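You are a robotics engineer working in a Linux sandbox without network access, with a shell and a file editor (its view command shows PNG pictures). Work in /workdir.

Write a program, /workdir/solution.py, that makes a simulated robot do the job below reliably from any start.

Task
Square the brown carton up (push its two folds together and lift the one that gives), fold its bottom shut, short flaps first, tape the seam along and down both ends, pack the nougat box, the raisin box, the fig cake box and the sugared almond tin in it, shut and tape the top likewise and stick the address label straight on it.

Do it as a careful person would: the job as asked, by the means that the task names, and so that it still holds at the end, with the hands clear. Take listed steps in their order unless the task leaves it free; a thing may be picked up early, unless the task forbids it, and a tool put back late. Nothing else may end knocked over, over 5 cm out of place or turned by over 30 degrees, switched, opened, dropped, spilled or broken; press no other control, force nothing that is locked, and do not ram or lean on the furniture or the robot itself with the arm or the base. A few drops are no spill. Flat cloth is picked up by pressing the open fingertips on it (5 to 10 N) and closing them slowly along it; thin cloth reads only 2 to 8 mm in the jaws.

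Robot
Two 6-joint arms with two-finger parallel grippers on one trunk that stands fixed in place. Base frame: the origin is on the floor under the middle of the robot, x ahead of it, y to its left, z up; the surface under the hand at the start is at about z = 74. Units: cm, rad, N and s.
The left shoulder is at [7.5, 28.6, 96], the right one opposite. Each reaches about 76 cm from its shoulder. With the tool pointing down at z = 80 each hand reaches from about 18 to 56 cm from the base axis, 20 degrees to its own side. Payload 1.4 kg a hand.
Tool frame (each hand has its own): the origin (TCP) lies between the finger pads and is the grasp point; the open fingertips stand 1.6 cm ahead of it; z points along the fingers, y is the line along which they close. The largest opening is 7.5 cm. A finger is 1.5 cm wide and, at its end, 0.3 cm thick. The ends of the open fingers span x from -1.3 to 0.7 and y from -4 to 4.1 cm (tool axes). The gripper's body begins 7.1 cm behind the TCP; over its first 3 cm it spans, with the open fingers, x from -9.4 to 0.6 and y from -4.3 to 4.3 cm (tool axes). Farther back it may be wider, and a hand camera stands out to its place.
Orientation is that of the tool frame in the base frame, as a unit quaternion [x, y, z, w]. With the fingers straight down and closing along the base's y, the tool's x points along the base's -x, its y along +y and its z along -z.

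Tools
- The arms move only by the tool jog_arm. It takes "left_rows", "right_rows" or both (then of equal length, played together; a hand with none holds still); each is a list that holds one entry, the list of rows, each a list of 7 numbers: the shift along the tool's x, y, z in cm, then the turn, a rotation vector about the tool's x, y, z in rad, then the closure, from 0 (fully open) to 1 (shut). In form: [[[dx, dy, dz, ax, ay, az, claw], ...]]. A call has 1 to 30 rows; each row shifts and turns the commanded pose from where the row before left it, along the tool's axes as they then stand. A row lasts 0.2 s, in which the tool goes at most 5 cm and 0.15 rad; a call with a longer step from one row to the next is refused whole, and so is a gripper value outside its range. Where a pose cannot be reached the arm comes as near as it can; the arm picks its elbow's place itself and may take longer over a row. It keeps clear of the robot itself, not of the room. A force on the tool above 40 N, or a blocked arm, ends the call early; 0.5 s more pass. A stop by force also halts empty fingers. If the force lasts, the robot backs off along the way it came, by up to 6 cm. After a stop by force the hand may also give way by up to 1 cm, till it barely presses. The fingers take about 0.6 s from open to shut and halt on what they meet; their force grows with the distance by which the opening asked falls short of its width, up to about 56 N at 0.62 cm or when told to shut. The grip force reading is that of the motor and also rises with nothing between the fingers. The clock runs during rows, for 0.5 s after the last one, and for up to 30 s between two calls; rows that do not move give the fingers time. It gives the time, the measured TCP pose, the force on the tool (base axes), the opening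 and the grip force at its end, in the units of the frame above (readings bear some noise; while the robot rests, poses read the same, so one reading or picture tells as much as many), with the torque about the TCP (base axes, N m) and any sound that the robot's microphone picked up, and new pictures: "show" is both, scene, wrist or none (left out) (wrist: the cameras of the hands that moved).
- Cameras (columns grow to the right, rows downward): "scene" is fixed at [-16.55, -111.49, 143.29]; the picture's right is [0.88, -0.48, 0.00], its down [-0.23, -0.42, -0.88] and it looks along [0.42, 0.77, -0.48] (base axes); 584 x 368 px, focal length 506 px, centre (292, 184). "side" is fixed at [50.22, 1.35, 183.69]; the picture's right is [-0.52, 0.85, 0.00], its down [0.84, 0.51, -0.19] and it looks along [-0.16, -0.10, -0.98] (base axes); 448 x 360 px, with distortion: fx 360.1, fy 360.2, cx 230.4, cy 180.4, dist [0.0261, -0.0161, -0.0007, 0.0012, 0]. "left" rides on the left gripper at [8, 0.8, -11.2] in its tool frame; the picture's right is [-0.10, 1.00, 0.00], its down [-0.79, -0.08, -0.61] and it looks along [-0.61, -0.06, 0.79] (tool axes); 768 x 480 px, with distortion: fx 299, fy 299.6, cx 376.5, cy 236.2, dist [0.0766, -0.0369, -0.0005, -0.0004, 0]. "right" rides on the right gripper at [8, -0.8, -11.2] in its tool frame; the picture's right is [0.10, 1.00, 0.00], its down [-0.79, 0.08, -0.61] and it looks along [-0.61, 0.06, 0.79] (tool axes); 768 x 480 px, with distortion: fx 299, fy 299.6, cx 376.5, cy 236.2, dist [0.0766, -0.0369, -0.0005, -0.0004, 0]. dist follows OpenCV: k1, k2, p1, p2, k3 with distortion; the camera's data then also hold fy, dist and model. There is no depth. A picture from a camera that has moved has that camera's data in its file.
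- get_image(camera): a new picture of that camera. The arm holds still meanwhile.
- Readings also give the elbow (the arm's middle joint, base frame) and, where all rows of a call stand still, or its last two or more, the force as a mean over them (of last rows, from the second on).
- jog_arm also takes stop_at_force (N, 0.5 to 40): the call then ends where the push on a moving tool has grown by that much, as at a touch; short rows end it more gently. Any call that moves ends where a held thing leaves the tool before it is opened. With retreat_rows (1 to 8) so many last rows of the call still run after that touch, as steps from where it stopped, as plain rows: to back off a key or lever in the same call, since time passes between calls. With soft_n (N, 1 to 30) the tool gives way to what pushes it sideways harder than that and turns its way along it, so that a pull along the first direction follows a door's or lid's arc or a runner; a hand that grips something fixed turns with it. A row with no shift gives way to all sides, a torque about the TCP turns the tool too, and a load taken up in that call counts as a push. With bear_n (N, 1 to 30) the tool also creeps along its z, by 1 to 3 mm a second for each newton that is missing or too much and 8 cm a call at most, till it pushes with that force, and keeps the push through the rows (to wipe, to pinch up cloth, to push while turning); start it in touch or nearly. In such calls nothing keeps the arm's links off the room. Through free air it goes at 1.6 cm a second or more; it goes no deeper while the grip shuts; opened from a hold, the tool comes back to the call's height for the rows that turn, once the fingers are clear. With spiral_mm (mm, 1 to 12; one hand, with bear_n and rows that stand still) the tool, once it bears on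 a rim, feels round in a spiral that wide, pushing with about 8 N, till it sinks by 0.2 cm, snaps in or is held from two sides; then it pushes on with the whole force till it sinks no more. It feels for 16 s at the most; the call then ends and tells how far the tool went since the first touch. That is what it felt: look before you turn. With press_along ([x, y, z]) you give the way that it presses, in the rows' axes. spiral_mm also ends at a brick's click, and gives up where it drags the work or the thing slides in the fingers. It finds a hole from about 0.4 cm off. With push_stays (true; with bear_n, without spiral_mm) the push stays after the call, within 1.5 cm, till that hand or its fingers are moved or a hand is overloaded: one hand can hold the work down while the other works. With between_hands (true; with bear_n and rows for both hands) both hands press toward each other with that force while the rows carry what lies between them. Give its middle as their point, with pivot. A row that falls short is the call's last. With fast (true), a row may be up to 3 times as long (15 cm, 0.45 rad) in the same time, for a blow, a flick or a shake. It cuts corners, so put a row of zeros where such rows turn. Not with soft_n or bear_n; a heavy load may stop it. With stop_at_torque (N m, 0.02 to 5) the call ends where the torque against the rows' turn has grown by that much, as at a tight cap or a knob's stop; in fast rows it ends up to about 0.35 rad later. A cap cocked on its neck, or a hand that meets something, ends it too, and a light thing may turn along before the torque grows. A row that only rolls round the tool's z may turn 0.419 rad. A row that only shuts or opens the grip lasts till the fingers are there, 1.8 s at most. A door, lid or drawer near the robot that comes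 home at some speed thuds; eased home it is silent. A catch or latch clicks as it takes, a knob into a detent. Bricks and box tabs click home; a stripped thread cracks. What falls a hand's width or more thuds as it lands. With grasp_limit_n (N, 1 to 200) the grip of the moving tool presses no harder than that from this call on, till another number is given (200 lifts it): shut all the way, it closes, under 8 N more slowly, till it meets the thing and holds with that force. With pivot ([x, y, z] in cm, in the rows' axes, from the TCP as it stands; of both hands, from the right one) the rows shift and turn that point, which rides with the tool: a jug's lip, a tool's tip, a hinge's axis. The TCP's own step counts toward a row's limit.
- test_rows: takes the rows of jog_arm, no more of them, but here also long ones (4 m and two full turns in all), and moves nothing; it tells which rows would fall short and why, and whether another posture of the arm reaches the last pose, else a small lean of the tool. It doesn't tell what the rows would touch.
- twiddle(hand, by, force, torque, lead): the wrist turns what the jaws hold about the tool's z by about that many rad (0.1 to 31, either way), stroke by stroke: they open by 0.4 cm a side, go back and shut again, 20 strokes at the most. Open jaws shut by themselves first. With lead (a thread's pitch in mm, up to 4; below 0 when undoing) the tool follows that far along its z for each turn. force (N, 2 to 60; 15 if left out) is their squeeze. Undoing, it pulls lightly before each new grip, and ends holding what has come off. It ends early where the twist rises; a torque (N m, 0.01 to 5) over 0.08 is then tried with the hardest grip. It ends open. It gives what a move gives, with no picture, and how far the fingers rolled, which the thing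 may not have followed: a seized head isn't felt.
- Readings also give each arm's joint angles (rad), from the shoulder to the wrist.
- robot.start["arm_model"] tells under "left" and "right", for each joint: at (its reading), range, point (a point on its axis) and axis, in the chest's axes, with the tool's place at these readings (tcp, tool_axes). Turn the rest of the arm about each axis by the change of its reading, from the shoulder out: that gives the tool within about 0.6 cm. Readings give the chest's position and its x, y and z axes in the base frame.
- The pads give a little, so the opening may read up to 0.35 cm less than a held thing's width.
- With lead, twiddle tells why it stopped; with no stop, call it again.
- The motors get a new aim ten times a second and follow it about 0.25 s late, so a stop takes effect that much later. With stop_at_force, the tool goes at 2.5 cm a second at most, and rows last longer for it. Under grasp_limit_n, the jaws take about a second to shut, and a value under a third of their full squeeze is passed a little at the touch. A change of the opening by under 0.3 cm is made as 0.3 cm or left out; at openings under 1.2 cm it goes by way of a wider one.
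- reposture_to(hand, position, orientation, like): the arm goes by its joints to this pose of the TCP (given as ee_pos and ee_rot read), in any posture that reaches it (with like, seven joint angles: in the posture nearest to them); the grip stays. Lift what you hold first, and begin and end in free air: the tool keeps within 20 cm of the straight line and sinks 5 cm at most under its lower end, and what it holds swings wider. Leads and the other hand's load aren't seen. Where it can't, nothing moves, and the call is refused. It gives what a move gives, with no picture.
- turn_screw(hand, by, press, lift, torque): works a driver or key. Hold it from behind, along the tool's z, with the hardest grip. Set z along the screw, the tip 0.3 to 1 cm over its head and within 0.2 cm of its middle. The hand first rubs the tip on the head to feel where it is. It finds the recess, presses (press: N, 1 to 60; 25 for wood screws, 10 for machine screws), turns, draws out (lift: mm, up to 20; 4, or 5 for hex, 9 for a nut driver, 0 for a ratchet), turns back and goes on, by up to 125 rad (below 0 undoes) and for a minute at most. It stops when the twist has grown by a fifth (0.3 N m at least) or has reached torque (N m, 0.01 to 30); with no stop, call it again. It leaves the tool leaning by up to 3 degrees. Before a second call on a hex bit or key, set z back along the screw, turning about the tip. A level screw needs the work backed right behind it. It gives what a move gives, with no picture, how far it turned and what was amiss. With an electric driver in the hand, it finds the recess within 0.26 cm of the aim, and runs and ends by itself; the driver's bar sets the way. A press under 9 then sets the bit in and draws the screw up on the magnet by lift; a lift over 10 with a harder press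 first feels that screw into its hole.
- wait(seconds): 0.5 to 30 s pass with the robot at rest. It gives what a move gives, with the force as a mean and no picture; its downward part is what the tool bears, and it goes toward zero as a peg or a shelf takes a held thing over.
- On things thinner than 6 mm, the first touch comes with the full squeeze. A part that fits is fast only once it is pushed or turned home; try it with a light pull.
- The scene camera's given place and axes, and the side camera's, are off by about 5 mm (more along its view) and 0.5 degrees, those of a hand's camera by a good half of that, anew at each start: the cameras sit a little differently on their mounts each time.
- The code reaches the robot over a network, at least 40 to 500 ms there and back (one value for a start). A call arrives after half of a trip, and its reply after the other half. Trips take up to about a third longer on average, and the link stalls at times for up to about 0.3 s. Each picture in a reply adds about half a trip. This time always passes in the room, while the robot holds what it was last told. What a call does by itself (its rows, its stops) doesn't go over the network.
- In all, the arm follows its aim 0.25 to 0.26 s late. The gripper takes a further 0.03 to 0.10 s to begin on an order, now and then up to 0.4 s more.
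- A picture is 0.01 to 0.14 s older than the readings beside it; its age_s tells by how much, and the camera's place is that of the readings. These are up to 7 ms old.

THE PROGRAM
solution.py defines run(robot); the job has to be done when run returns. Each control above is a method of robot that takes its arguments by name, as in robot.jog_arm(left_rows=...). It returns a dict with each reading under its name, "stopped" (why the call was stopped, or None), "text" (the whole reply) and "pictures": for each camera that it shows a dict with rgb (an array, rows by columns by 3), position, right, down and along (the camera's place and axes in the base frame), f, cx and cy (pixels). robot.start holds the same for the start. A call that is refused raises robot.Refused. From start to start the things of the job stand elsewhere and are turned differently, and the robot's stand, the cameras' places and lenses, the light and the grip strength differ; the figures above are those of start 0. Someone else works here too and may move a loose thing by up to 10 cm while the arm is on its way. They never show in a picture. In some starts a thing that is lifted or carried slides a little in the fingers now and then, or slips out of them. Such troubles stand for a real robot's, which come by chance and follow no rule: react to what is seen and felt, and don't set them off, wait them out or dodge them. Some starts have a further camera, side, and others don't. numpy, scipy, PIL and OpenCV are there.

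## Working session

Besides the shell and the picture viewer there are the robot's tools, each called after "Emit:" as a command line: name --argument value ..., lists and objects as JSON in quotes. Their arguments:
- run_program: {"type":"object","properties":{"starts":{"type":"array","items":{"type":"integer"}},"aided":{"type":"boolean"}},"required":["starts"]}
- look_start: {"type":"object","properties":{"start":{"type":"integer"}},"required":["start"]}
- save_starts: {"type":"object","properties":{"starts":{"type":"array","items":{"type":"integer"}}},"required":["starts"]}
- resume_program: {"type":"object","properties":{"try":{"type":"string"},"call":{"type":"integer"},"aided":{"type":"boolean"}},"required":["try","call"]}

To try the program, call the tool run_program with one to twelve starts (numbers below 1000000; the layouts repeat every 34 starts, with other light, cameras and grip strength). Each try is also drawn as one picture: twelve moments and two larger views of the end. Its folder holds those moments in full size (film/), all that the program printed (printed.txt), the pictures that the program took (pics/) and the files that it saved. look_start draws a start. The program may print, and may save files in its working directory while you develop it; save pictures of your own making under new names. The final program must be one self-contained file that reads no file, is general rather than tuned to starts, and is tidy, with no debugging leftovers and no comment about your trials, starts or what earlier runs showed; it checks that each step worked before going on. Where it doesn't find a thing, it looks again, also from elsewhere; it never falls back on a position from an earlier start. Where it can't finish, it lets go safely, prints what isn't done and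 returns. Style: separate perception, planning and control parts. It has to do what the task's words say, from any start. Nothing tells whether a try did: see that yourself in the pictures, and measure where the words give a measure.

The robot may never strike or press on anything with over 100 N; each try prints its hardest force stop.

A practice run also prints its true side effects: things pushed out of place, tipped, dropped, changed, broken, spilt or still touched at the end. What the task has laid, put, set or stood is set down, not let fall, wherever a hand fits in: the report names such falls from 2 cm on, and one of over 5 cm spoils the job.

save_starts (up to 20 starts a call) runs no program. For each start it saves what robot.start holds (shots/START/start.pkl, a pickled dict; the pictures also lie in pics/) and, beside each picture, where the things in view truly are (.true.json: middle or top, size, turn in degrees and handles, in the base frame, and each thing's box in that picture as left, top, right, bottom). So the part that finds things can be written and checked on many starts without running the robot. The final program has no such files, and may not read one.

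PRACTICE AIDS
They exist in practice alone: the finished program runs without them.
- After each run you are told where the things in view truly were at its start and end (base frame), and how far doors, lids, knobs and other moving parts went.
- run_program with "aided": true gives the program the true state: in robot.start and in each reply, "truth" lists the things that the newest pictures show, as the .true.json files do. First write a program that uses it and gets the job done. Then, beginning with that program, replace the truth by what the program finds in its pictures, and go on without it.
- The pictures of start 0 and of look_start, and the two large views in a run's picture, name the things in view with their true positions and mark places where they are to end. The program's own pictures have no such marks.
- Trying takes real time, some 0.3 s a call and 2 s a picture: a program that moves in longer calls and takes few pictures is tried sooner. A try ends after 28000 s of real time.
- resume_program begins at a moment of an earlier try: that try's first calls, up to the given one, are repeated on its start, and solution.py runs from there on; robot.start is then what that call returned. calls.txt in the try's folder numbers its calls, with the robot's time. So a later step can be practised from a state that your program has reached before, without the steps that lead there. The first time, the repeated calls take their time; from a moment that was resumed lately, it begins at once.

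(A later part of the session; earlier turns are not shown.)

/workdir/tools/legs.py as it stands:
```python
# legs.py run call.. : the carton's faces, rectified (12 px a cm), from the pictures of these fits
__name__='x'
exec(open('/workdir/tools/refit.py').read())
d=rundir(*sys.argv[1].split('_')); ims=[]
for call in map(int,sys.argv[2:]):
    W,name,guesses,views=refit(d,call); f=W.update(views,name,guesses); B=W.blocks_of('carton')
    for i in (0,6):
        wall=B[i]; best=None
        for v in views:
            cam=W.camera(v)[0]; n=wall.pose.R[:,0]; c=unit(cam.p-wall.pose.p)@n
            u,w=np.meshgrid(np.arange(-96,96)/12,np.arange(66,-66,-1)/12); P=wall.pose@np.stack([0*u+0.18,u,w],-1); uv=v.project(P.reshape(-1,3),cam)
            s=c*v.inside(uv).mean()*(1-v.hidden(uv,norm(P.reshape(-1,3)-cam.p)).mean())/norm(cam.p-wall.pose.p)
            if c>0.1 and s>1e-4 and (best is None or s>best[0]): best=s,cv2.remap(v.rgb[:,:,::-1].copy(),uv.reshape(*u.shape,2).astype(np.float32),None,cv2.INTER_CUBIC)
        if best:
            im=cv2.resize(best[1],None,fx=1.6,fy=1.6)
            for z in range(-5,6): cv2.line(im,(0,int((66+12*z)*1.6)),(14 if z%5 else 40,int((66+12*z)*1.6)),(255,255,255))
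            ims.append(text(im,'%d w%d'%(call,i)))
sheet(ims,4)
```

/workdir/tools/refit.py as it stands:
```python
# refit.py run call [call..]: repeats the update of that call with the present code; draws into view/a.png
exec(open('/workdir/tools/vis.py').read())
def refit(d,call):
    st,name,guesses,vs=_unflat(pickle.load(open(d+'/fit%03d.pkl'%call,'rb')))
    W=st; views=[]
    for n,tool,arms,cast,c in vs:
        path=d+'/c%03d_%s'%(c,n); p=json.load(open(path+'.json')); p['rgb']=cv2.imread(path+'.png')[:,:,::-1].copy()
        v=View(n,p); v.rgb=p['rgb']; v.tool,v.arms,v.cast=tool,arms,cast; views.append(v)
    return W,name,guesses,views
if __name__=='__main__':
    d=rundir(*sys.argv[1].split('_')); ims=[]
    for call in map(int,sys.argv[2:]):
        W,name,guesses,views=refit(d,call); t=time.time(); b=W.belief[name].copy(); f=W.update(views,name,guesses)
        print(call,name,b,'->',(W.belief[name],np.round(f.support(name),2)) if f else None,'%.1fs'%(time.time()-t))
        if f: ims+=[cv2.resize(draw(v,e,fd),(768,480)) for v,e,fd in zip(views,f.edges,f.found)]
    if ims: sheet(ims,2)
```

Emit:
run_program --starts '[88,78,60,50,53,36]' --aided true

```text
start 88: the program ran to its end; ended at 1560 s after 938 calls; force stops 0; side effects: none; picture: runs/119_start88/film.png
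truly, at the start (base frame, cm): brown carton middle [42.9, -11.5, 74.2], turned -103.0 degrees; nougat box middle [33.9, 26.8, 75.2], turned -139.0 degrees; brown carton inside top [38.8, -10.6, 81.8], turned -103.0 degrees; raisin box middle [34.9, 9.3, 75.8], turned -58.0 degrees; fig cake box middle [24.7, 9.1, 75.5], turned 117.0 degrees; sugared almond tin middle [47.0, 9.1, 76.9], turned -177.0 degrees; address label middle [53.2, 22.2, 81.5], turned -106.0 degrees; brown carton left bottom flap middle [35.7, -6.2, 74.8], turned to 0.0 degrees (shut 90.0, open 0.0); brown carton front bottom flap middle [34.5, -9.6, 74.2], turned to 0.0 degrees (shut 90.0, open 0.0); brown carton left wall middle [43.7, -8.1, 74.8], turned to 2.0 degrees (shut 90.0, open 0.0); brown carton back bottom flap middle [31.1, -24.2, 75.1], turned to 0.0 degrees (shut 90.0, open 0.0); brown carton back wall middle [39.5, -26.1, 75.1], turned to 178.0 degrees (shut 90.0, open 0.0); brown carton right bottom flap middle [30.7, -27.7, 74.4], turned to -0.0 degrees (shut 90.0, open 0.0); brown carton left top flap middle [51.7, -10.0, 74.8], turned to 0.0 degrees (shut 90.0, open 0.0); brown carton front top flap middle [51.3, -13.5, 74.2], turned to 0.0 degrees (shut 90.0, open 0.0); brown carton right wall middle [38.7, -29.6, 74.4], turned to 2.0 degrees (shut 90.0, open 0.0)
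truly, at the end (base frame, cm): brown carton middle [50.2, 6.7, 79.0], turned 11.0 degrees; address label middle [51.2, 2.3, 84.0], turned -79.0 degrees; red tape gun middle [38.3, -51.6, 76.9], turned 9.0 degrees; label feeder middle [55.7, 21.5, 77.7], turned -106.0 degrees; brown carton front top flap middle [50.9, 2.9, 83.8], turned to 90.1 degrees (shut 90.0, open 0.0); brown carton left top flap middle [44.4, -2.2, 83.4], turned to 89.8 degrees (shut 90.0, open 0.0); brown carton left wall middle [40.6, -2.9, 79.0], turned to 89.9 degrees (shut 90.0, open 0.0)
truly, parts that move: brown carton left bottom flap turns from 90 (shut) to 0 (open) degrees: 0 at the start, 0 to 138.7 on the way, 89.7 at the end; brown carton front bottom flap turns from 90 (shut) to 0 (open) degrees: 0 at the start, -5.7 to 90.2 on the way, 90 at the end; brown carton left wall turns from 90 (shut) to 0 (open) degrees: 2 at the start, 2 to 90.2 on the way, 89.9 at the end; brown carton back bottom flap turns from 90 (shut) to 0 (open) degrees: 0 at the start, -2.7 to 90.3 on the way, 90 at the end; brown carton back wall turns from 90 (shut) to 0 (open) degrees: 178 at the start, 49.2 to 178 on the way, 90.1 at the end; brown carton right bottom flap turns from 90 (shut) to 0 (open) degrees: -0 at the start, -1.4 to 120.4 on the way, 89.7 at the end; brown carton left top flap turns from 90 (shut) to 0 (open) degrees: 0 at the start, -1.1 to 109.4 on the way, 89.8 at the end; brown carton front top flap turns from 90 (shut) to 0 (open) degrees: 0 at the start, -13.9 to 90.3 on the way, 90.1 at the end
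Done.

start 78: the program ran to its end; ended at 1632 s after 974 calls; force stops 0; side effects: none; picture: runs/119_start78/film.png
truly, at the start (base frame, cm): brown carton middle [43.1, -8.8, 74.2], turned -76.0 degrees; nougat box middle [40.8, 8.6, 75.2], turned 6.0 degrees; brown carton inside top [39.0, -9.8, 81.8], turned -76.0 degrees; raisin box middle [34.8, 18.1, 75.8], turned -40.0 degrees; fig cake box middle [41.2, 27.9, 75.5], turned -176.0 degrees; sugared almond tin middle [56.3, 1.0, 76.9], turned -67.0 degrees; address label middle [53.8, 12.7, 81.5], turned -84.0 degrees; brown carton left bottom flap middle [34.2, -7.3, 74.8], turned to 0.0 degrees (shut 90.0, open 0.0); brown carton front bottom flap middle [34.7, -10.8, 74.2], turned to 0.0 degrees (shut 90.0, open 0.0); brown carton left wall middle [42.2, -5.4, 74.8], turned to 2.0 degrees (shut 90.0, open 0.0); label feeder middle [56.4, 12.9, 77.7], turned -84.0 degrees; brown carton back bottom flap middle [38.2, -25.4, 75.1], turned to 0.0 degrees (shut 90.0, open 0.0); brown carton back wall middle [46.6, -23.3, 75.1], turned to 178.0 degrees (shut 90.0, open 0.0); brown carton right bottom flap middle [39.4, -28.7, 74.4], turned to -0.0 degrees (shut 90.0, open 0.0); brown carton left top flap middle [50.3, -3.4, 74.8], turned to 0.0 degrees (shut 90.0, open 0.0); brown carton front top flap middle [51.5, -6.7, 74.2], turned to 0.0 degrees (shut 90.0, open 0.0)
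truly, at the end (base frame, cm): brown carton middle [53.6, -14.1, 79.0], turned -7.0 degrees; address label middle [53.2, -18.7, 84.1], turned -97.0 degrees; brown carton left top flap middle [45.5, -20.8, 83.4], turned to 89.7 degrees (shut 90.0, open 0.0); brown carton left wall middle [41.7, -20.4, 79.0], turned to 89.4 degrees (shut 90.0, open 0.0); brown carton back top flap middle [52.4, -25.5, 83.8], turned to 89.9 degrees (shut 90.0, open 0.0); brown carton back wall middle [52.0, -29.3, 79.0], turned to 90.6 degrees (shut 90.0, open 0.0); red tape gun middle [47.1, -56.1, 76.9], turned -2.0 degrees; brown carton front top flap middle [53.2, -17.9, 83.8], turned to 90.0 degrees (shut 90.0, open 0.0); brown carton back bottom flap middle [52.4, -25.5, 74.2], turned to 90.0 degrees (shut 90.0, open 0.0); brown carton right top flap middle [60.1, -22.6, 83.4], turned to 89.7 degrees (shut 90.0, open 0.0); label feeder middle [56.5, 12.9, 77.7], turned -84.0 degrees
truly, parts that move: brown carton left bottom flap turns from 90 (shut) to 0 (open) degrees: 0 at the start, -0.2 to 138.1 on the way, 89.7 at the end; brown carton front bottom flap turns from 90 (shut) to 0 (open) degrees: 0 at the start, -6.2 to 90.3 on the way, 90 at the end; brown carton left wall turns from 90 (shut) to 0 (open) degrees: 2 at the start, 2 to 135 on the way, 89.4 at the end; brown carton back bottom flap turns from 90 (shut) to 0 (open) degrees: 0 at the start, -5.3 to 90.3 on the way, 90 at the end; brown carton back wall turns from 90 (shut) to 0 (open) degrees: 178 at the start, 45 to 178 on the way, 90.6 at the end; brown carton right bottom flap turns from 90 (shut) to 0 (open) degrees: -0 at the start, -0.7 to 122 on the way, 89.7 at the end; brown carton left top flap turns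 from 90 (shut) to 0 (open) degrees: 0 at the start, -1.2 to 110.3 on the way, 89.7 at the end; brown carton front top flap turns from 90 (shut) to 0 (open) degrees: 0 at the start, -11.3 to 90.3 on the way, 90 at the end
#118 TROUBLE the finger has missed the rim pin_rim:2296 crack:2304 square:2276 TRUE [47.9 -20.1 74.7] z-axis -15/0 sh 88 T[0 0 -0 nan] B[0 0 -0 -0]
#543 TROUBLE the nougat box is not between the fingers take:2504 take_goods:2535 pack:2564 TRUE [39.6 -2.6 79 ] yaw -125 sh 1 up[1 -1 -1 -1] low[nan nan 90 nan]
Done.

start 60: the program ran to its end; ended at 135 s after 93 calls; force stops 0; side effects: none; picture: runs/119_start60/film.png
truly, at the start (base frame, cm): brown carton middle [36.9, -3.9, 74.2], turned -82.0 degrees; nougat box middle [48.4, 29.7, 75.2], turned -92.0 degrees; brown carton inside top [32.7, -4.5, 81.8], turned -82.0 degrees; raisin box middle [35.5, 38.8, 75.8], turned -137.0 degrees; fig cake box middle [33.7, 21.7, 75.5], turned -76.0 degrees; sugared almond tin middle [36.9, 12.4, 76.9], turned 93.0 degrees; address label middle [50.7, 15.3, 81.5], turned -89.0 degrees; brown carton left bottom flap middle [28.3, -1.6, 74.8], turned to 0.0 degrees (shut 90.0, open 0.0); brown carton front bottom flap middle [28.4, -5.1, 74.2], turned to 0.0 degrees (shut 90.0, open 0.0); brown carton left wall middle [36.4, -0.5, 74.8], turned to 2.0 degrees (shut 90.0, open 0.0); brown carton back bottom flap middle [30.4, -19.9, 75.1], turned to 0.0 degrees (shut 90.0, open 0.0); brown carton back wall middle [38.9, -18.8, 75.1], turned to 178.0 degrees (shut 90.0, open 0.0); brown carton right bottom flap middle [31.2, -23.4, 74.4], turned to -0.0 degrees (shut 90.0, open 0.0); brown carton left top flap middle [44.6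, 0.7, 74.8], turned to 0.0 degrees (shut 90.0, open 0.0); brown carton front top flap middle [45.5, -2.8, 74.2], turned to 0.0 degrees (shut 90.0, open 0.0); brown carton right wall middle [39.4, -22.3, 74.4], turned to 2.0 degrees (shut 90.0, open 0.0)
truly, at the end (base frame, cm): brown carton middle [36.9, -3.9, 74.2], turned -82.0 degrees; nougat box middle [48.4, 29.7, 75.2], turned -92.0 degrees; brown carton inside top [32.7, -4.5, 81.8], turned -82.0 degrees; raisin box middle [35.5, 38.8, 75.8], turned -137.0 degrees; fig cake box middle [33.7, 21.7, 75.5], turned -76.0 degrees; sugared almond tin middle [36.0, 51.7, 76.6], turned 111.0 degrees; address label middle [50.7, 15.3, 81.5], turned -89.0 degrees; brown carton back bottom flap middle [30.4, -19.9, 75.1], turned to 0.0 degrees (shut 90.0, open 0.0); brown carton right bottom flap middle [31.2, -23.4, 74.4], turned to -0.0 degrees (shut 90.0, open 0.0); brown carton back wall middle [38.9, -18.8, 75.1], turned to 178.0 degrees (shut 90.0, open 0.0); brown carton right wall middle [39.4, -22.3, 74.4], turned to 2.0 degrees (shut 90.0, open 0.0); brown carton left wall middle [36.4, -0.5, 74.8], turned to 2.0 degrees (shut 90.0, open 0.0); brown carton left bottom flap middle [28.3, -1.6, 74.8], turned to 0.0 degrees (shut 90.0, open 0.0); brown carton back top flap middle [47.5, -17.6, 75.1], turned to 0.0 degrees (shut 90.0, open 0.0); brown carton right top flap middle [47.6, -21.2, 74.4], turned to -0.0 degrees (shut 90.0, open 0.0); label feeder middle [53.3, 15.3, 77.7], turned -89.0 degrees
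truly, parts that move: brown carton left bottom flap turns from 90 (shut) to 0 (open) degrees: 0 at the start, 0 to 0 on the way, 0 at the end; brown carton front bottom flap turns from 90 (shut) to 0 (open) degrees: 0 at the start, 0 to 0 on the way, 0 at the end; brown carton left wall turns from 90 (shut) to 0 (open) degrees: 2 at the start, 2 to 2 on the way, 2 at the end; brown carton back bottom flap turns from 90 (shut) to 0 (open) degrees: 0 at the start, 0 to 0 on the way, 0 at the end; brown carton back wall turns from 90 (shut) to 0 (open) degrees: 178 at the start, 178 to 178 on the way, 178 at the end; brown carton right bottom flap turns from 90 (shut) to 0 (open) degrees: -0 at the start, -0 to -0 on the way, -0 at the end; brown carton left top flap turns from 90 (shut) to 0 (open) degrees: 0 at the start, 0 to 0 on the way, 0 at the end; brown carton front top flap turns from 90 (shut) to 0 (open) degrees: 0 at the start, 0 to 0 on the way, 0 at the end
#34 !! stopped in row 14 (left hand): the held thing left the tool; the commanded pose is now the measured one set_down:2524 park:2546 insist:2164
#34 TROUBLE stopped in row 14 (left hand): the held thing left the tool; the commanded pose is now the measured one set_down:2524 park:2546 insist:2164 TRUE [37.9 -11.4 74.6] z-axis 8/0 sh 88 T[0 0 -0 0] B[0 0 -0 0]
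#93 END 1 clear the work area Trouble('the sugared almond tin is not to be seen') run:2966 clear:2553 insist:2171 seek:2119

start 50: the program ran to its end; ended at 1549 s after 1013 calls; force stops 0; side effects: none; picture: runs/119_start50/film.png
truly, at the start (base frame, cm): brown carton middle [40.9, -21.9, 74.2], turned -77.0 degrees; nougat box middle [40.3, 6.1, 75.2], turned -90.0 degrees; brown carton inside top [36.8, -22.9, 81.8], turned -77.0 degrees; raisin box middle [28.9, 9.2, 75.8], turned -167.0 degrees; fig cake box middle [27.2, -6.8, 75.5], turned -79.0 degrees; sugared almond tin middle [57.0, -13.4, 76.9], turned -147.0 degrees; address label middle [55.4, 2.8, 81.5], turned -74.0 degrees; brown carton left bottom flap middle [32.1, -20.3, 74.8], turned to 0.0 degrees (shut 90.0, open 0.0); brown carton front bottom flap middle [32.5, -23.9, 74.2], turned to 0.0 degrees (shut 90.0, open 0.0); brown carton back bottom flap middle [35.9, -38.5, 75.1], turned to 0.0 degrees (shut 90.0, open 0.0); brown carton left wall middle [40.1, -18.5, 74.8], turned to 2.0 degrees (shut 90.0, open 0.0); brown carton right bottom flap middle [37.1, -41.8, 74.4], turned to -0.0 degrees (shut 90.0, open 0.0); brown carton back wall middle [44.3, -36.5, 75.1], turned to 178.0 degrees (shut 90.0, open 0.0); brown carton right wall middle [45.1, -39.9, 74.4], turned to 2.0 degrees (shut 90.0, open 0.0); brown carton left top flap middle [48.2, -16.6, 74.8], turned to 0.0 degrees (shut 90.0, open 0.0); brown carton front top flap middle [49.3, -19.9, 74.2], turned to 0.0 degrees (shut 90.0, open 0.0)
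truly, at the end (base frame, cm): brown carton middle [54.3, -4.9, 79.0], turned -2.0 degrees; address label middle [53.9, -9.6, 84.1], turned -91.0 degrees; brown carton left top flap middle [46.7, -12.3, 83.4], turned to 89.8 degrees (shut 90.0, open 0.0); brown carton left wall middle [42.9, -12.1, 79.0], turned to 89.5 degrees (shut 90.0, open 0.0); brown carton back top flap middle [54.0, -16.4, 83.8], turned to 90.1 degrees (shut 90.0, open 0.0); brown carton back wall middle [53.8, -20.3, 79.0], turned to 90.5 degrees (shut 90.0, open 0.0); red tape gun middle [44.4, -62.0, 76.9], turned 5.0 degrees; brown carton front top flap middle [54.2, -8.7, 83.8], turned to 90.1 degrees (shut 90.0, open 0.0)
truly, parts that move: brown carton left bottom flap turns from 90 (shut) to 0 (open) degrees: 0 at the start, -0.1 to 136.3 on the way, 89.7 at the end; brown carton front bottom flap turns from 90 (shut) to 0 (open) degrees: 0 at the start, -5.9 to 90.3 on the way, 90 at the end; brown carton back bottom flap turns from 90 (shut) to 0 (open) degrees: 0 at the start, -8.7 to 90.3 on the way, 90 at the end; brown carton left wall turns from 90 (shut) to 0 (open) degrees: 2 at the start, 2 to 91.2 on the way, 89.5 at the end; brown carton right bottom flap turns from 90 (shut) to 0 (open) degrees: -0 at the start, -1.6 to 119.4 on the way, 89.7 at the end; brown carton back wall turns from 90 (shut) to 0 (open) degrees: 178 at the start, 45 to 178 on the way, 90.5 at the end; brown carton right wall turns from 90 (shut) to 0 (open) degrees: 2 at the start, 2 to 135 on the way, 89.6 at the end; brown carton left top flap turns from 90 (shut) to 0 (open) degrees: 0 at the start, -1.5 to 107.3 on the way, 89.8 at the end
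#69 TROUBLE the raisin box is not between the fingers take:2504 take_goods:2535 park:2545 TRUE [42.6 -29.2 74.7] z-axis 13/0 sh 88 T[0 nan nan nan] B[0 0 -0 0]
#810 TROUBLE a long flap does not give bend_long:2446 turn_and_bend:2483 insist:2164 TRUE [44.6 -10.5 79.8] yaw -167 sh 0 up[86 48 87 34] low[90 90 nan 90]
#837 !! right row 15 (row 15: the arm would meet the robot's body; short by 0.5 cm and 0.017 rad) approach:2217 take_long:2432 turn_and_bend:2482
#838 !! right row 1 (row 1: the arm would meet the robot's body; short by 0.8 cm and 0.035 rad) approach:2217 take_long:2432 turn_and_bend:2482
#842 !! right row 1 (row 1: the arm would meet the robot's body; short by 0.8 cm and 0.052 rad) approach:2222 take_long:2432 turn_and_bend:2482
#843 !! right row 1 (row 1: the arm would meet the robot's body; short by 1.8 cm and 0.017 rad) take_long:2433 turn_and_bend:2482 insist:2164
#843 TROUBLE a hand fell short of its goal take_long:2433 turn_and_bend:2482 insist:2164 TRUE [45.9 -12.2 79 ] yaw 177 sh 0 up[86 25 85 35] low[90 90 nan 90]
Done.

start 53: the program ran to its end; ended at 1848 s after 1102 calls; force stops 0; side effects: pc carton back top is still touched; pc gun is still touched; picture: runs/119_start53/film.png
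truly, at the start (base frame, cm): brown carton middle [47.2, -31.5, 74.2], turned -108.0 degrees; nougat box middle [46.5, 7.0, 75.2], turned -74.0 degrees; brown carton inside top [43.2, -30.3, 81.8], turned -108.0 degrees; raisin box middle [32.6, 10.9, 75.8], turned 47.0 degrees; fig cake box middle [32.4, -1.9, 75.5], turned 100.0 degrees; sugared almond tin middle [34.3, -15.2, 76.9], turned 71.0 degrees; address label middle [59.2, 1.3, 81.5], turned -65.0 degrees; brown carton front bottom flap middle [39.0, -28.9, 74.2], turned to 0.0 degrees (shut 90.0, open 0.0); brown carton left bottom flap middle [40.4, -25.7, 74.8], turned to 0.0 degrees (shut 90.0, open 0.0); brown carton left wall middle [48.3, -28.2, 74.8], turned to 2.0 degrees (shut 90.0, open 0.0); brown carton back bottom flap middle [34.5, -43.2, 75.1], turned to 0.0 degrees (shut 90.0, open 0.0); brown carton back wall middle [42.7, -45.8, 75.1], turned to 178.0 degrees (shut 90.0, open 0.0); brown carton right bottom flap middle [33.8, -46.7, 74.4], turned to -0.0 degrees (shut 90.0, open 0.0); brown carton right wall middle [41.6, -49.2, 74.4], turned to 2.0 degrees (shut 90.0, open 0.0); brown carton left top flap middle [56.2, -30.7, 74.8], turned to 0.0 degrees (shut 90.0, open 0.0); brown carton front top flap middle [55.5, -34.2, 74.2], turned to 0.0 degrees (shut 90.0, open 0.0)
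truly, at the end (base frame, cm): brown carton middle [40.0, -5.5, 79.0], turned 11.0 degrees; raisin box middle [47.1, -10.7, 76.5], turned 5.0 degrees; address label middle [59.2, 1.3, 81.5], turned -65.0 degrees; brown carton left top flap middle [34.3, -14.5, 83.4], turned to 90.0 degrees (shut 90.0, open 0.0); red tape gun middle [45.6, -13.1, 99.6], turned 5.0 degrees; brown carton front top flap middle [40.7, -9.3, 84.0], turned to 86.9 degrees (shut 90.0, open 0.0); brown carton left wall middle [30.6, -15.2, 79.0], turned to 89.3 degrees (shut 90.0, open 0.0); brown carton back top flap middle [42.4, -16.8, 83.8], turned to 90.3 degrees (shut 90.0, open 0.0); brown carton back wall middle [43.1, -20.6, 79.0], turned to 90.7 degrees (shut 90.0, open 0.0); brown carton front bottom flap middle [40.7, -9.3, 74.2], turned to 90.0 degrees (shut 90.0, open 0.0); brown carton right top flap middle [48.8, -11.7, 83.4], turned to 90.0 degrees (shut 90.0, open 0.0); brown carton right wall middle [52.5, -10.9, 79.0], turned to 89.3 degrees (shut 90.0, open 0.0); label feeder middle [61.6, 2.4, 77.7], turned -65.0 degrees
truly, parts that move: brown carton front bottom flap turns from 90 (shut) to 0 (open) degrees: 0 at the start, -5.4 to 90.3 on the way, 90 at the end; brown carton left bottom flap turns from 90 (shut) to 0 (open) degrees: 0 at the start, -2.9 to 130 on the way, 89.7 at the end; brown carton left wall turns from 90 (shut) to 0 (open) degrees: 2 at the start, 2 to 91.1 on the way, 89.3 at the end; brown carton back bottom flap turns from 90 (shut) to 0 (open) degrees: 0 at the start, -7.6 to 90.3 on the way, 90 at the end; brown carton back wall turns from 90 (shut) to 0 (open) degrees: 178 at the start, 45 to 178 on the way, 90.7 at the end; brown carton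 right bottom flap turns from 90 (shut) to 0 (open) degrees: -0 at the start, -0.8 to 115.8 on the way, 89.7 at the end; brown carton right wall turns from 90 (shut) to 0 (open) degrees: 2 at the start, 2 to 135 on the way, 89.3 at the end; brown carton left top flap turns from 90 (shut) to 0 (open) degrees: 0 at the start, -1.2 to 109.8 on the way, 90 at the end
#794 TROUBLE the carton has left its place fold_longs:2491 insist:2164 run:2966 TRUE [48.1 -13.9 79 ] yaw -179 sh 1 up[87 50 87 50] low[90 90 nan 90]
#829 TROUBLE the carton has left its place fold_longs:2491 insist:2164 run:2966 TRUE [48.1 -13.9 79 ] yaw -179 sh 1 up[87 52 88 50] low[90 90 nan 90]
#916 TROUBLE the tape does not run lay_seam:2659 lay_far_half:2666 tape:2626 TRUE [48.1 -13.9 79 ] yaw -179 sh 1 up[90 90 90 86] low[nan nan nan 90]
#917 !! left row 4 (row 4: the arm would meet the other arm; short by 0.6 cm and 0.017 rad) back_off:2186 insist:2168 run:2966
#962 !! right row 1 (row 1: the arm would meet the other arm; short by 1.1 cm and 0.017 rad) roll:2590 lay_seam:2657 lay_far_half:2666
#962 TROUBLE a hand fell short of its goal roll:2590 lay_seam:2657 lay_far_half:2666 TRUE [48.1 -13.9 79 ] yaw -179 sh 1 up[90 90 90 87] low[nan nan nan 90]
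#963 !! left row 6 (row 6: the arm would meet the other arm; short by 0.7 cm and 0.0 rad) back_off:2186 insist:2168 run:2966
#1010 !! right row 1 (row 1: the arm would meet the other arm; short by 2.4 cm and 0.017 rad) roll:2590 lay_seam:2657 lay_far_half:2666
#1010 TROUBLE a hand fell short of its goal roll:2590 lay_seam:2657 lay_far_half:2666 TRUE [46.7 -13.3 79 ] yaw -177 sh 1 up[90 90 90 87] low[nan nan nan 90]
#1054 !! right row 1 (row 1: the arm would meet the other arm; short by 1.2 cm and 0.017 rad) roll:2590 lay_seam:2657 lay_far_half:2666
#1054 TROUBLE a hand fell short of its goal roll:2590 lay_seam:2657 lay_far_half:2666 TRUE [42 -13.6 79 ] yaw -173 sh 1 up[90 90 90 87] low[nan nan nan 90]
#1055 !! left row 6 (row 6: the arm would meet the other arm; short by 0.8 cm and 0.0 rad) back_off:2186 insist:2168 run:2966
#1102 !! right row 1 (row 1: the arm would meet the other arm; short by 2.1 cm and 0.017 rad) roll:2590 lay_seam:2657 lay_far_half:2666
#1102 TROUBLE a hand fell short of its goal roll:2590 lay_seam:2657 lay_far_half:2666 TRUE [41.5 -13 79 ] yaw -169 sh 1 up[90 90 90 87] low[nan nan nan 90]
#1102 END 24 tape the top Trouble('a hand fell short of its goal') play:1957 _djog:2847 jog:1972 check:2932 check:1811

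start 36: the program ran to its end; ended at 1944 s after 1196 calls; force stops 0; side effects: none; picture: runs/119_start36/film.png
truly, at the start (base frame, cm): brown carton middle [45.4, -28.5, 74.2], turned -93.0 degrees; nougat box middle [44.6, 16.3, 75.2], turned -64.0 degrees; brown carton inside top [41.2, -28.3, 81.8], turned -93.0 degrees; raisin box middle [29.7, 12.6, 75.8], turned 155.0 degrees; fig cake box middle [33.1, -8.1, 75.5], turned -161.0 degrees; sugared almond tin middle [42.8, 3.8, 76.9], turned -144.0 degrees; address label middle [55.2, 3.0, 81.5], turned -90.0 degrees; brown carton left bottom flap middle [37.3, -24.6, 74.8], turned to 0.0 degrees (shut 90.0, open 0.0); brown carton front bottom flap middle [36.8, -28.1, 74.2], turned to 0.0 degrees (shut 90.0, open 0.0); brown carton left wall middle [45.6, -25.0, 74.8], turned to 2.0 degrees (shut 90.0, open 0.0); brown carton back bottom flap middle [36.0, -43.1, 75.1], turned to 0.0 degrees (shut 90.0, open 0.0); brown carton right bottom flap middle [36.3, -46.6, 74.4], turned to -0.0 degrees (shut 90.0, open 0.0); brown carton back wall middle [44.7, -43.5, 75.1], turned to 178.0 degrees (shut 90.0, open 0.0); brown carton left top flap middle [53.8, -25.4, 74.8], turned to 0.0 degrees (shut 90.0, open 0.0); brown carton front top flap middle [54.0, -28.9, 74.2], turned to 0.0 degrees (shut 90.0, open 0.0); brown carton right wall middle [44.5, -47.0, 74.4], turned to 2.0 degrees (shut 90.0, open 0.0)
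truly, at the end (base frame, cm): brown carton middle [56.7, -5.4, 79.0], turned -4.0 degrees; address label middle [56.3, -9.9, 84.0], turned -96.0 degrees; brown carton left top flap middle [48.9, -12.6, 83.4], turned to 89.8 degrees (shut 90.0, open 0.0); brown carton left wall middle [45.1, -12.4, 79.0], turned to 89.6 degrees (shut 90.0, open 0.0); brown carton back top flap middle [56.0, -17.0, 83.8], turned to 90.1 degrees (shut 90.0, open 0.0); brown carton back wall middle [55.8, -20.8, 79.0], turned to 90.4 degrees (shut 90.0, open 0.0); red tape gun middle [46.4, -63.5, 76.9], turned 11.0 degrees; brown carton front top flap middle [56.5, -9.3, 83.8], turned to 90.2 degrees (shut 90.0, open 0.0)
truly, parts that move: brown carton left bottom flap turns from 90 (shut) to 0 (open) degrees: 0 at the start, -1.1 to 134.4 on the way, 89.7 at the end; brown carton front bottom flap turns from 90 (shut) to 0 (open) degrees: 0 at the start, -5.8 to 90.3 on the way, 90 at the end; brown carton left wall turns from 90 (shut) to 0 (open) degrees: 2 at the start, 2 to 90.4 on the way, 89.6 at the end; brown carton back bottom flap turns from 90 (shut) to 0 (open) degrees: 0 at the start, -7.8 to 90.3 on the way, 90 at the end; brown carton right bottom flap turns from 90 (shut) to 0 (open) degrees: -0 at the start, -0.3 to 121.7 on the way, 89.7 at the end; brown carton back wall turns from 90 (shut) to 0 (open) degrees: 178 at the start, 45 to 178 on the way, 90.4 at the end; brown carton left top flap turns from 90 (shut) to 0 (open) degrees: 0 at the start, -1.5 to 105.9 on the way, 89.8 at the end; brown carton front top flap turns from 90 (shut) to 0 (open) degrees: 0 at the start, -13 to 90.3 on the way, 90.2 at the end
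#153 !! stopped in row 13 (left hand): the arm was blocked (hand on something outside); the commanded pose is now the press:2287 pin_rim:2294 crack:2304
#153 TROUBLE stopped in row 13 (left hand): the arm was blocked (hand on something outside); the commanded pose is now the measured one press:2287 pin_rim:2294 crack:2304 TRUE [51.4 -33.7 74.6] z-axis -26/-0 sh 88 T[0 nan -0 nan] B[0 0 -0 -0]
#198 TROUBLE the finger has missed the rim pin_rim:2296 crack:2304 square:2276 TRUE [51.5 -33.9 74.7] z-axis -27/0 sh 88 T[0 0 -0 nan] B[0 0 -0 -0]
#263 !! stopped in row 13 (left hand): the arm was blocked (hand on something outside); the commanded pose is now the press:2287 pin_rim:2294 crack:2304
#263 TROUBLE stopped in row 13 (left hand): the arm was blocked (hand on something outside); the commanded pose is now the measured one press:2287 pin_rim:2294 crack:2304 TRUE [51.4 -33.7 74.7] z-axis -29/0 sh 88 T[0 0 -0 nan] B[0 0 -0 -0]
#327 !! stopped in row 13 (left hand): the arm was blocked (hand on something outside); the commanded pose is now the press:2287 pin_rim:2294 crack:2304
#327 TROUBLE stopped in row 13 (left hand): the arm was blocked (hand on something outside); the commanded pose is now the measured one press:2287 pin_rim:2294 crack:2304 TRUE [51.6 -33.1 74.7] z-axis -29/0 sh 88 T[0 0 -0 nan] B[0 0 -0 -0]
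#972 TROUBLE a long flap does not give bend_long:2446 turn_and_bend:2483 insist:2164 TRUE [45.9 -10.2 80.9] yaw -161 sh 0 up[86 46 87 31] low[90 90 nan 90]
#989 !! right row 2 (row 2: the arm would meet the robot's body; short by 0.8 cm and 0.0 rad) take_long:2433 turn_and_bend:2482 insist:2164
#989 TROUBLE a hand fell short of its goal take_long:2433 turn_and_bend:2482 insist:2164 TRUE [44.7 -10.1 79 ] yaw -177 sh 1 up[86 23 84 31] low[90 90 nan 90]
#1018 !! right row 2 (row 2: the arm would meet the robot's body; short by 1.2 cm and 0.0 rad) take_long:2433 turn_and_bend:2482 insist:2164
#1018 TROUBLE a hand fell short of its goal take_long:2433 turn_and_bend:2482 insist:2164 TRUE [46.9 -12.5 79 ] yaw 176 sh 0 up[85 24 84 31] low[90 90 nan 90]
Done.
```

```bash
cd /workdir; for s in 88 78 60 50 53 36; do grep "== mark" runs/119_start$s/trace.txt | tail -1; done
```

```text
#938 == mark end sim 1560 real 2517
#974 == mark end sim 1632 real 2599
#93 == mark end sim 134 real 212
#1013 == mark end sim 1549 real 2523
#1102 == mark end sim 1848 real 3063
#1196 == mark end sim 1944 real 2845
```

View /workdir/runs/119_start88/film.png

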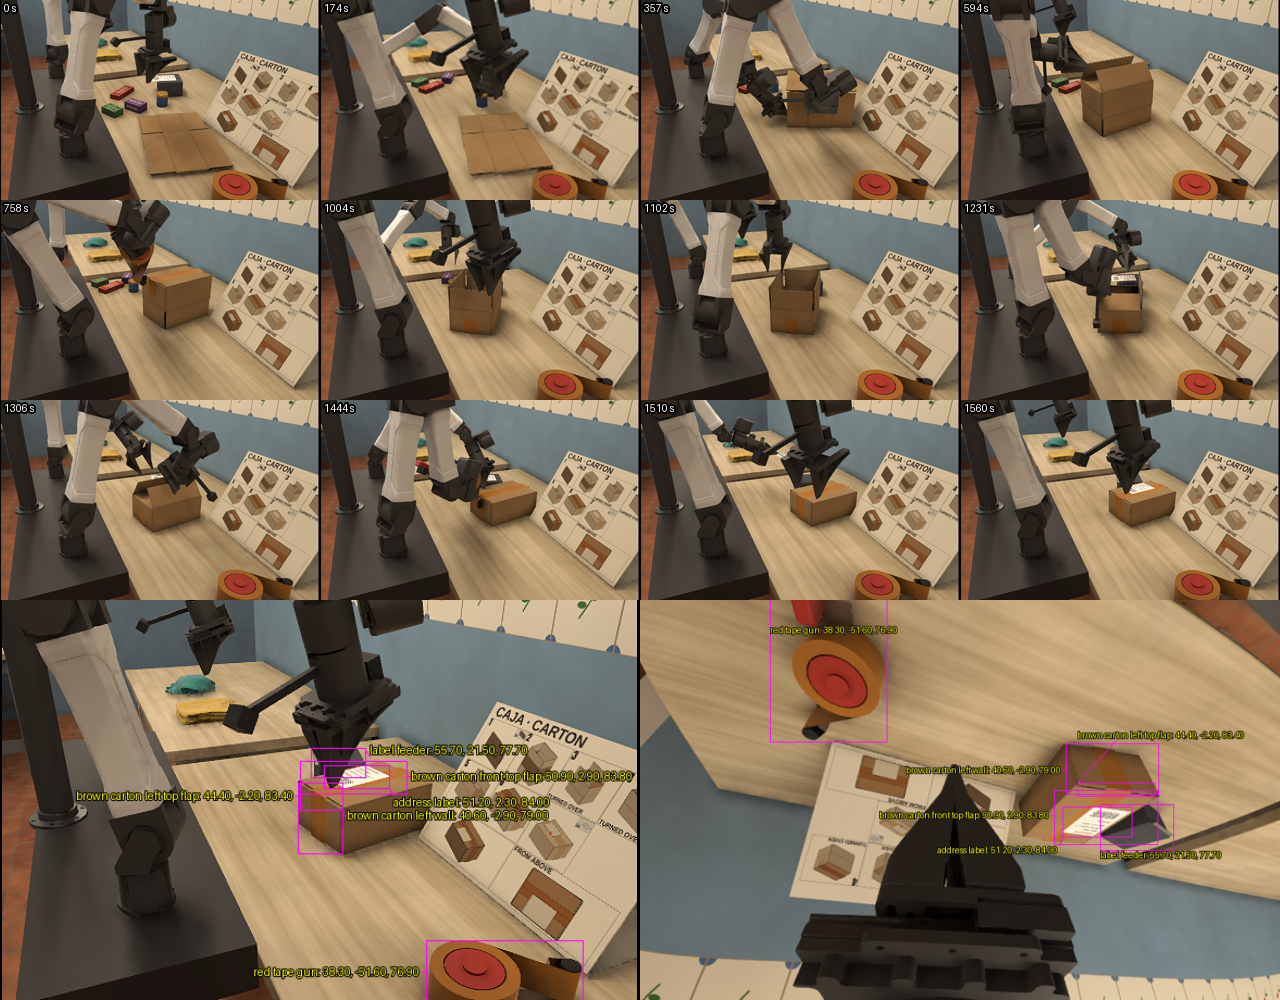

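```bash
cd /workdir && awk '/== mark 21 /,0' runs/119_start53/trace.txt | cut -c1-230 | head -60; python3 tools/legs.py 119_88 119_78 119_50 119_36 119_53 2>&1 | tail -30
```

```text
#710 == mark 21 sim 1244 real 1961
#710 >> bend one long top flap in
#715 see carton rss [39.5 -0.6 67.3 1.3 66 0 63.4 0.8] -> [39.5 -0.5 67.4 1.3 65.7 -1.3 63 -0 ] 97 0.78 TRUE [39.1 -0.8 79 ] yaw -113 sh 2 up[64 -1 65 -2] low[90 90 nan 90] 0s
#728 see carton lrss [40.4 -0.9 69.2 1.3 65.7 -1.3 63 -0 ] -> [40.1 -0.8 70.1 0.9 64.6 3.2 63.5 -0.5] 96 0.75 TRUE [39.8 -1 79 ] yaw -110 sh 2 up[64 -1 65 3] low[90 90 nan 90] 0s
#744 see carton rss [40.1 -0.8 70.1 0.9 86 37 86 -0.5] -> [40.3 -1.2 69.1 1.6 81.5 34.5 86 -2 ] 90 0.75 TRUE [39.9 -1.4 79 ] yaw -111 sh 1 up[87 -1 84 36] low[90 nan nan 90] 0s
#744 == mark 22 sim 1301 real 2088
#744 >> bend the other long top flap in
#749 see carton rss [40.3 -1.2 69.1 1.6 81.5 34.5 86 -2 ] -> [40.3 -1.2 69.1 1.6 81.5 35.1 86.2 -2.1] 100 0.77 TRUE [39.9 -1.4 79 ] yaw -111 sh 1 up[87 -1 84 36] low[90 90 nan 90] 0s
#768 see carton rss [48.3 -13.8 -3.5 1.6 86 35.1 86 37 ] -> [48.5 -13.6 1.6 -0.4 84 35 83.7 38.2] 109 0.84 TRUE [48.1 -13.9 79 ] yaw -179 sh 1 up[86 38 86 34] low[90 90 nan 90] 0s
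#768 == mark 23 sim 1345 real 2186
#768 >> fold the long top flaps
#774 see carton lrss [48.5 -13.6 1.6 -0.4 84 35 83.7 38.2] -> [48.5 -13.6 1.5 0 83.9 34.1 83.7 38.2] 119 0.82 TRUE [48 -13.9 79 ] yaw -179 sh 1 up[86 38 86 34] low[90 90 nan 90] 0s
#794 see carton lrss [48.3 -13.8 -3.5 0 83.9 51 83.7 51 ] -> [48.6 -13.6 1 -0 83.8 50.4 83.9 49.6] 114 0.82 TRUE [48.1 -13.9 79 ] yaw -179 sh 1 up[87 50 87 50] low[90 90 nan 90] 0s
#794 TROUBLE the carton has left its place fold_longs:2491 insist:2164 run:2966 TRUE [48.1 -13.9 79 ] yaw -179 sh 1 up[87 50 87 50] low[90 90 nan 90]
#794 RETRY after None
#806 see carton lrss [48.6 -13.6 1 -0 83.8 50.4 83.9 49.6] -> [48.7 -13.6 1.3 0.5 83.8 50.1 83.8 51.4] 152 0.87 TRUE [48 -13.9 79 ] yaw -179 sh 1 up[87 50 87 50] low[90 90 nan nan] 0s
#812 see carton lrss [48.7 -13.6 1.3 0.5 83.8 50.1 83.8 51.4] -> [48.6 -13.6 1.4 0.3 83.7 49.7 83.9 51.1] 118 0.82 TRUE [48.1 -13.9 79 ] yaw -179 sh 1 up[87 50 87 50] low[90 90 nan 90] 0s
#829 see carton lrss [48.3 -13.8 -3.5 0.3 83.7 51 83.9 51 ] -> [48.6 -13.6 1.2 0.1 83.7 50.6 84 51.3] 114 0.82 TRUE [48.1 -13.9 79 ] yaw -179 sh 1 up[87 52 88 50] low[90 90 nan 90] 0s
#829 TROUBLE the carton has left its place fold_longs:2491 insist:2164 run:2966 TRUE [48.1 -13.9 79 ] yaw -179 sh 1 up[87 52 88 50] low[90 90 nan 90]
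#829 RETRY after None
#841 see carton lrss [48.6 -13.6 1.2 0.1 83.7 50.6 84 51.3] -> [48.7 -13.6 1.3 0.5 83.6 50.1 84.1 52.8] 154 0.88 TRUE [48.1 -13.9 79 ] yaw -179 sh 1 up[87 52 88 50] low[90 90 nan nan] 0s
#847 see carton lrss [48.7 -13.6 1.3 0.5 83.6 50.1 84.1 52.8] -> [48.7 -13.6 1.4 0.4 83.5 49.8 84.1 52.4] 120 0.81 TRUE [48.1 -13.9 79 ] yaw -179 sh 1 up[87 52 88 50] low[90 90 nan 90] 0s
#866 see carton lrss [48.3 -13.8 -3.5 0.4 83.5 51 84.1 51 ] -> [48.6 -13.7 1.4 0.1 83.5 50.8 84.1 50.8] 113 0.80 TRUE [48.1 -13.9 79 ] yaw -179 sh 1 up[87 52 88 51] low[90 90 nan 90] 0s
#866 == mark 24 sim 1494 real 2387
#866 >> tape the top
#871 see gun rss [50.5 -65.4 -1.8] -> [50.9 -66.1 -1 ] 102 0.81 TRUE [47.1 -66.9 76.9] y-1.0 t0 0s
#887 see carton lrss [48.6 -13.7 1.4 0.1 83.5 50.8 84.1 50.8] -> [48.5 -13.7 1.1 0.4 85.8 51.3 87.2 50.5] 107 0.79 TRUE [48.1 -13.9 79 ] yaw -179 sh 1 up[87 52 88 51] low[90 90 90 90] gun [-0.2 -0 -0.1 0.1 -1.4 0.3] 41 0.64 0s
#901 heard rip, snap, rip
#902 heard snap, rip, snap, rip
#903 heard snap, rip
#910 see carton lrss [45.3 -13.8 1.1 0.4 90 88 90 88 ] -> [48.2 -13.7 1 0.6 89.9 86.6 90 89.3] 87 0.81 TRUE [48.1 -13.9 79 ] yaw -179 sh 1 up[90 90 90 86] low[90 nan 90 90] gun [-0 -0.1 -0.2 -0 -0.6 0.1] 37 0.65 0s
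#911 heard rip
#916 TROUBLE the tape does not run lay_seam:2659 lay_far_half:2666 tape:2626 TRUE [48.1 -13.9 79 ] yaw -179 sh 1 up[90 90 90 86] low[nan nan nan 90]
#916 RETRY after None
#917 !! left row 4 (row 4: the arm would meet the other arm; short by 0.6 cm and 0.017 rad) back_off:2186 insist:2168 run:2966
#927 see carton lss [48.2 -13.7 1 0.6 89.9 86.6 90 89.3] -> [48.4 -13.7 1.1 0.7 90 85.5 90 84.1] 101 0.85 TRUE [48.1 -13.9 79 ] yaw -179 sh 1 up[90 90 90 87] low[nan nan nan 90] 0s
#933 see carton lrss [48.4 -13.7 1.1 0.7 90 85.5 90 84.1] -> [48.4 -13.7 1.2 0.6 89.9 85.9 90 84.5] 97 0.79 TRUE [48.1 -13.9 79 ] yaw -179 sh 1 up[90 90 90 87] low[nan nan nan 90] gun [-0.1 -0.1 -0 -0.5 -3.7 0.7] 42 0.65 1s
#944 heard snap
#948 heard rip
#950 heard snap, rip
#951 heard rip
#956 see carton lrss [48 -13.7 1.2 0.6 90 88 90 88 ] -> [48.3 -13.7 1.2 0.8 90 86.7 89.9 85.6] 88 0.77 TRUE [48.1 -13.9 79 ] yaw -179 sh 1 up[90 90 90 87] low[nan nan nan 90] gun [0 -0.1 -0.1 -0.6 -4 0.6] 37 0.61 0s
#960 heard rip
#962 !! right row 1 (row 1: the arm would meet the other arm; short by 1.1 cm and 0.017 rad) roll:2590 lay_seam:2657 lay_far_half:2666
#962 TROUBLE a hand fell short of its goal roll:2590 lay_seam:2657 lay_far_half:2666 TRUE [48.1 -13.9 79 ] yaw -179 sh 1 up[90 90 90 87] low[nan nan nan 90]
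#962 RETRY after None
#963 !! left row 6 (row 6: the arm would meet the other arm; short by 0.7 cm and 0.0 rad) back_off:2186 insist:2168 run:2966
#968 heard snap, rip
#973 see carton lss [48.3 -13.7 1.2 0.8 90 86.7 89.9 85.6] -> [48.4 -13 4.2 0.5 90 85.6 90 84.1] 100 0.86 TRUE [48.1 -13.2 79 ] yaw -176 sh 1 up[90 90 90 87] low[nan nan nan 90] 0s
#974 heard snap
#980 see carton lrss [48.4 -13 4.2 0.5 90 85.6 90 84.1] -> [48.4 -13 4.2 0.3 89.9 85.3 90 85 ] 101 0.82 TRUE [48.1 -13.2 79 ] yaw -176 sh 1 up[90 90 90 87] low[nan nan nan 90] gun [-0 -0.1 -0.1 -0.6 -5.2 0.7] 41 0.59 0s
#995 heard rip
#998 heard snap
#1004 see carton lrss [43.1 -13.4 4.2 0.3 90 88 90 88 ] -> [46.9 -13.1 3.6 0.8 89.8 86 89.8 86 ] 82 0.83 TRUE [46.7 -13.3 79 ] yaw -177 sh 1 up[90 90 90 87] low[nan nan nan 90] gun [0 -0.1 -0.3 0.1 -5.8 0 ] 29 0.54 1s
#1005 heard rip
#1010 !! right row 1 (row 1: the arm would meet the other arm; short by 2.4 cm and 0.017 rad) roll:2590 lay_seam:2657 lay_far_half:2666
#1010 TROUBLE a hand fell short of its goal roll:2590 lay_seam:2657 lay_far_half:2666 TRUE [46.7 -13.3 79 ] yaw -177 sh 1 up[90 90 90 87] low[nan nan nan 90]
#1010 RETRY after None
#1020 see carton lss [46.9 -13.1 3.6 0.8 89.8 86 89.8 86 ] -> [42.3 -13.4 7.1 0.8 89.9 85.9 90 90.4] 114 0.84 TRUE [42 -13.6 79 ] yaw -173 sh 1 up[90 90 90 87] low[nan nan nan 90] 0s
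#1027 see carton lrss [42.3 -13.4 7.1 0.8 89.9 85.9 90 90.4] -> [42.3 -13.4 6.9 1 89.9 84.6 89.6 90.6] 99 0.82 TRUE [42 -13.6 79 ] yaw -173 sh 1 up[90 90 90 87] low[nan nan nan 90] gun [-0.1 -0.1 -0 -0.4 -4.8 0 ] 41 0.62 0s
Traceback (most recent call last):
  File "/workdir/tools/legs.py", line 6, in <module>
    W,name,guesses,views=refit(d,call); f=W.update(views,name,guesses); B=W.blocks_of('carton')
                         ~~~~~^^^^^^^^
  File "<string>", line 4, in refit
FileNotFoundError: [Errno 2] No such file or directory: '/workdir/runs/119_start88/fit11978.pkl'
```

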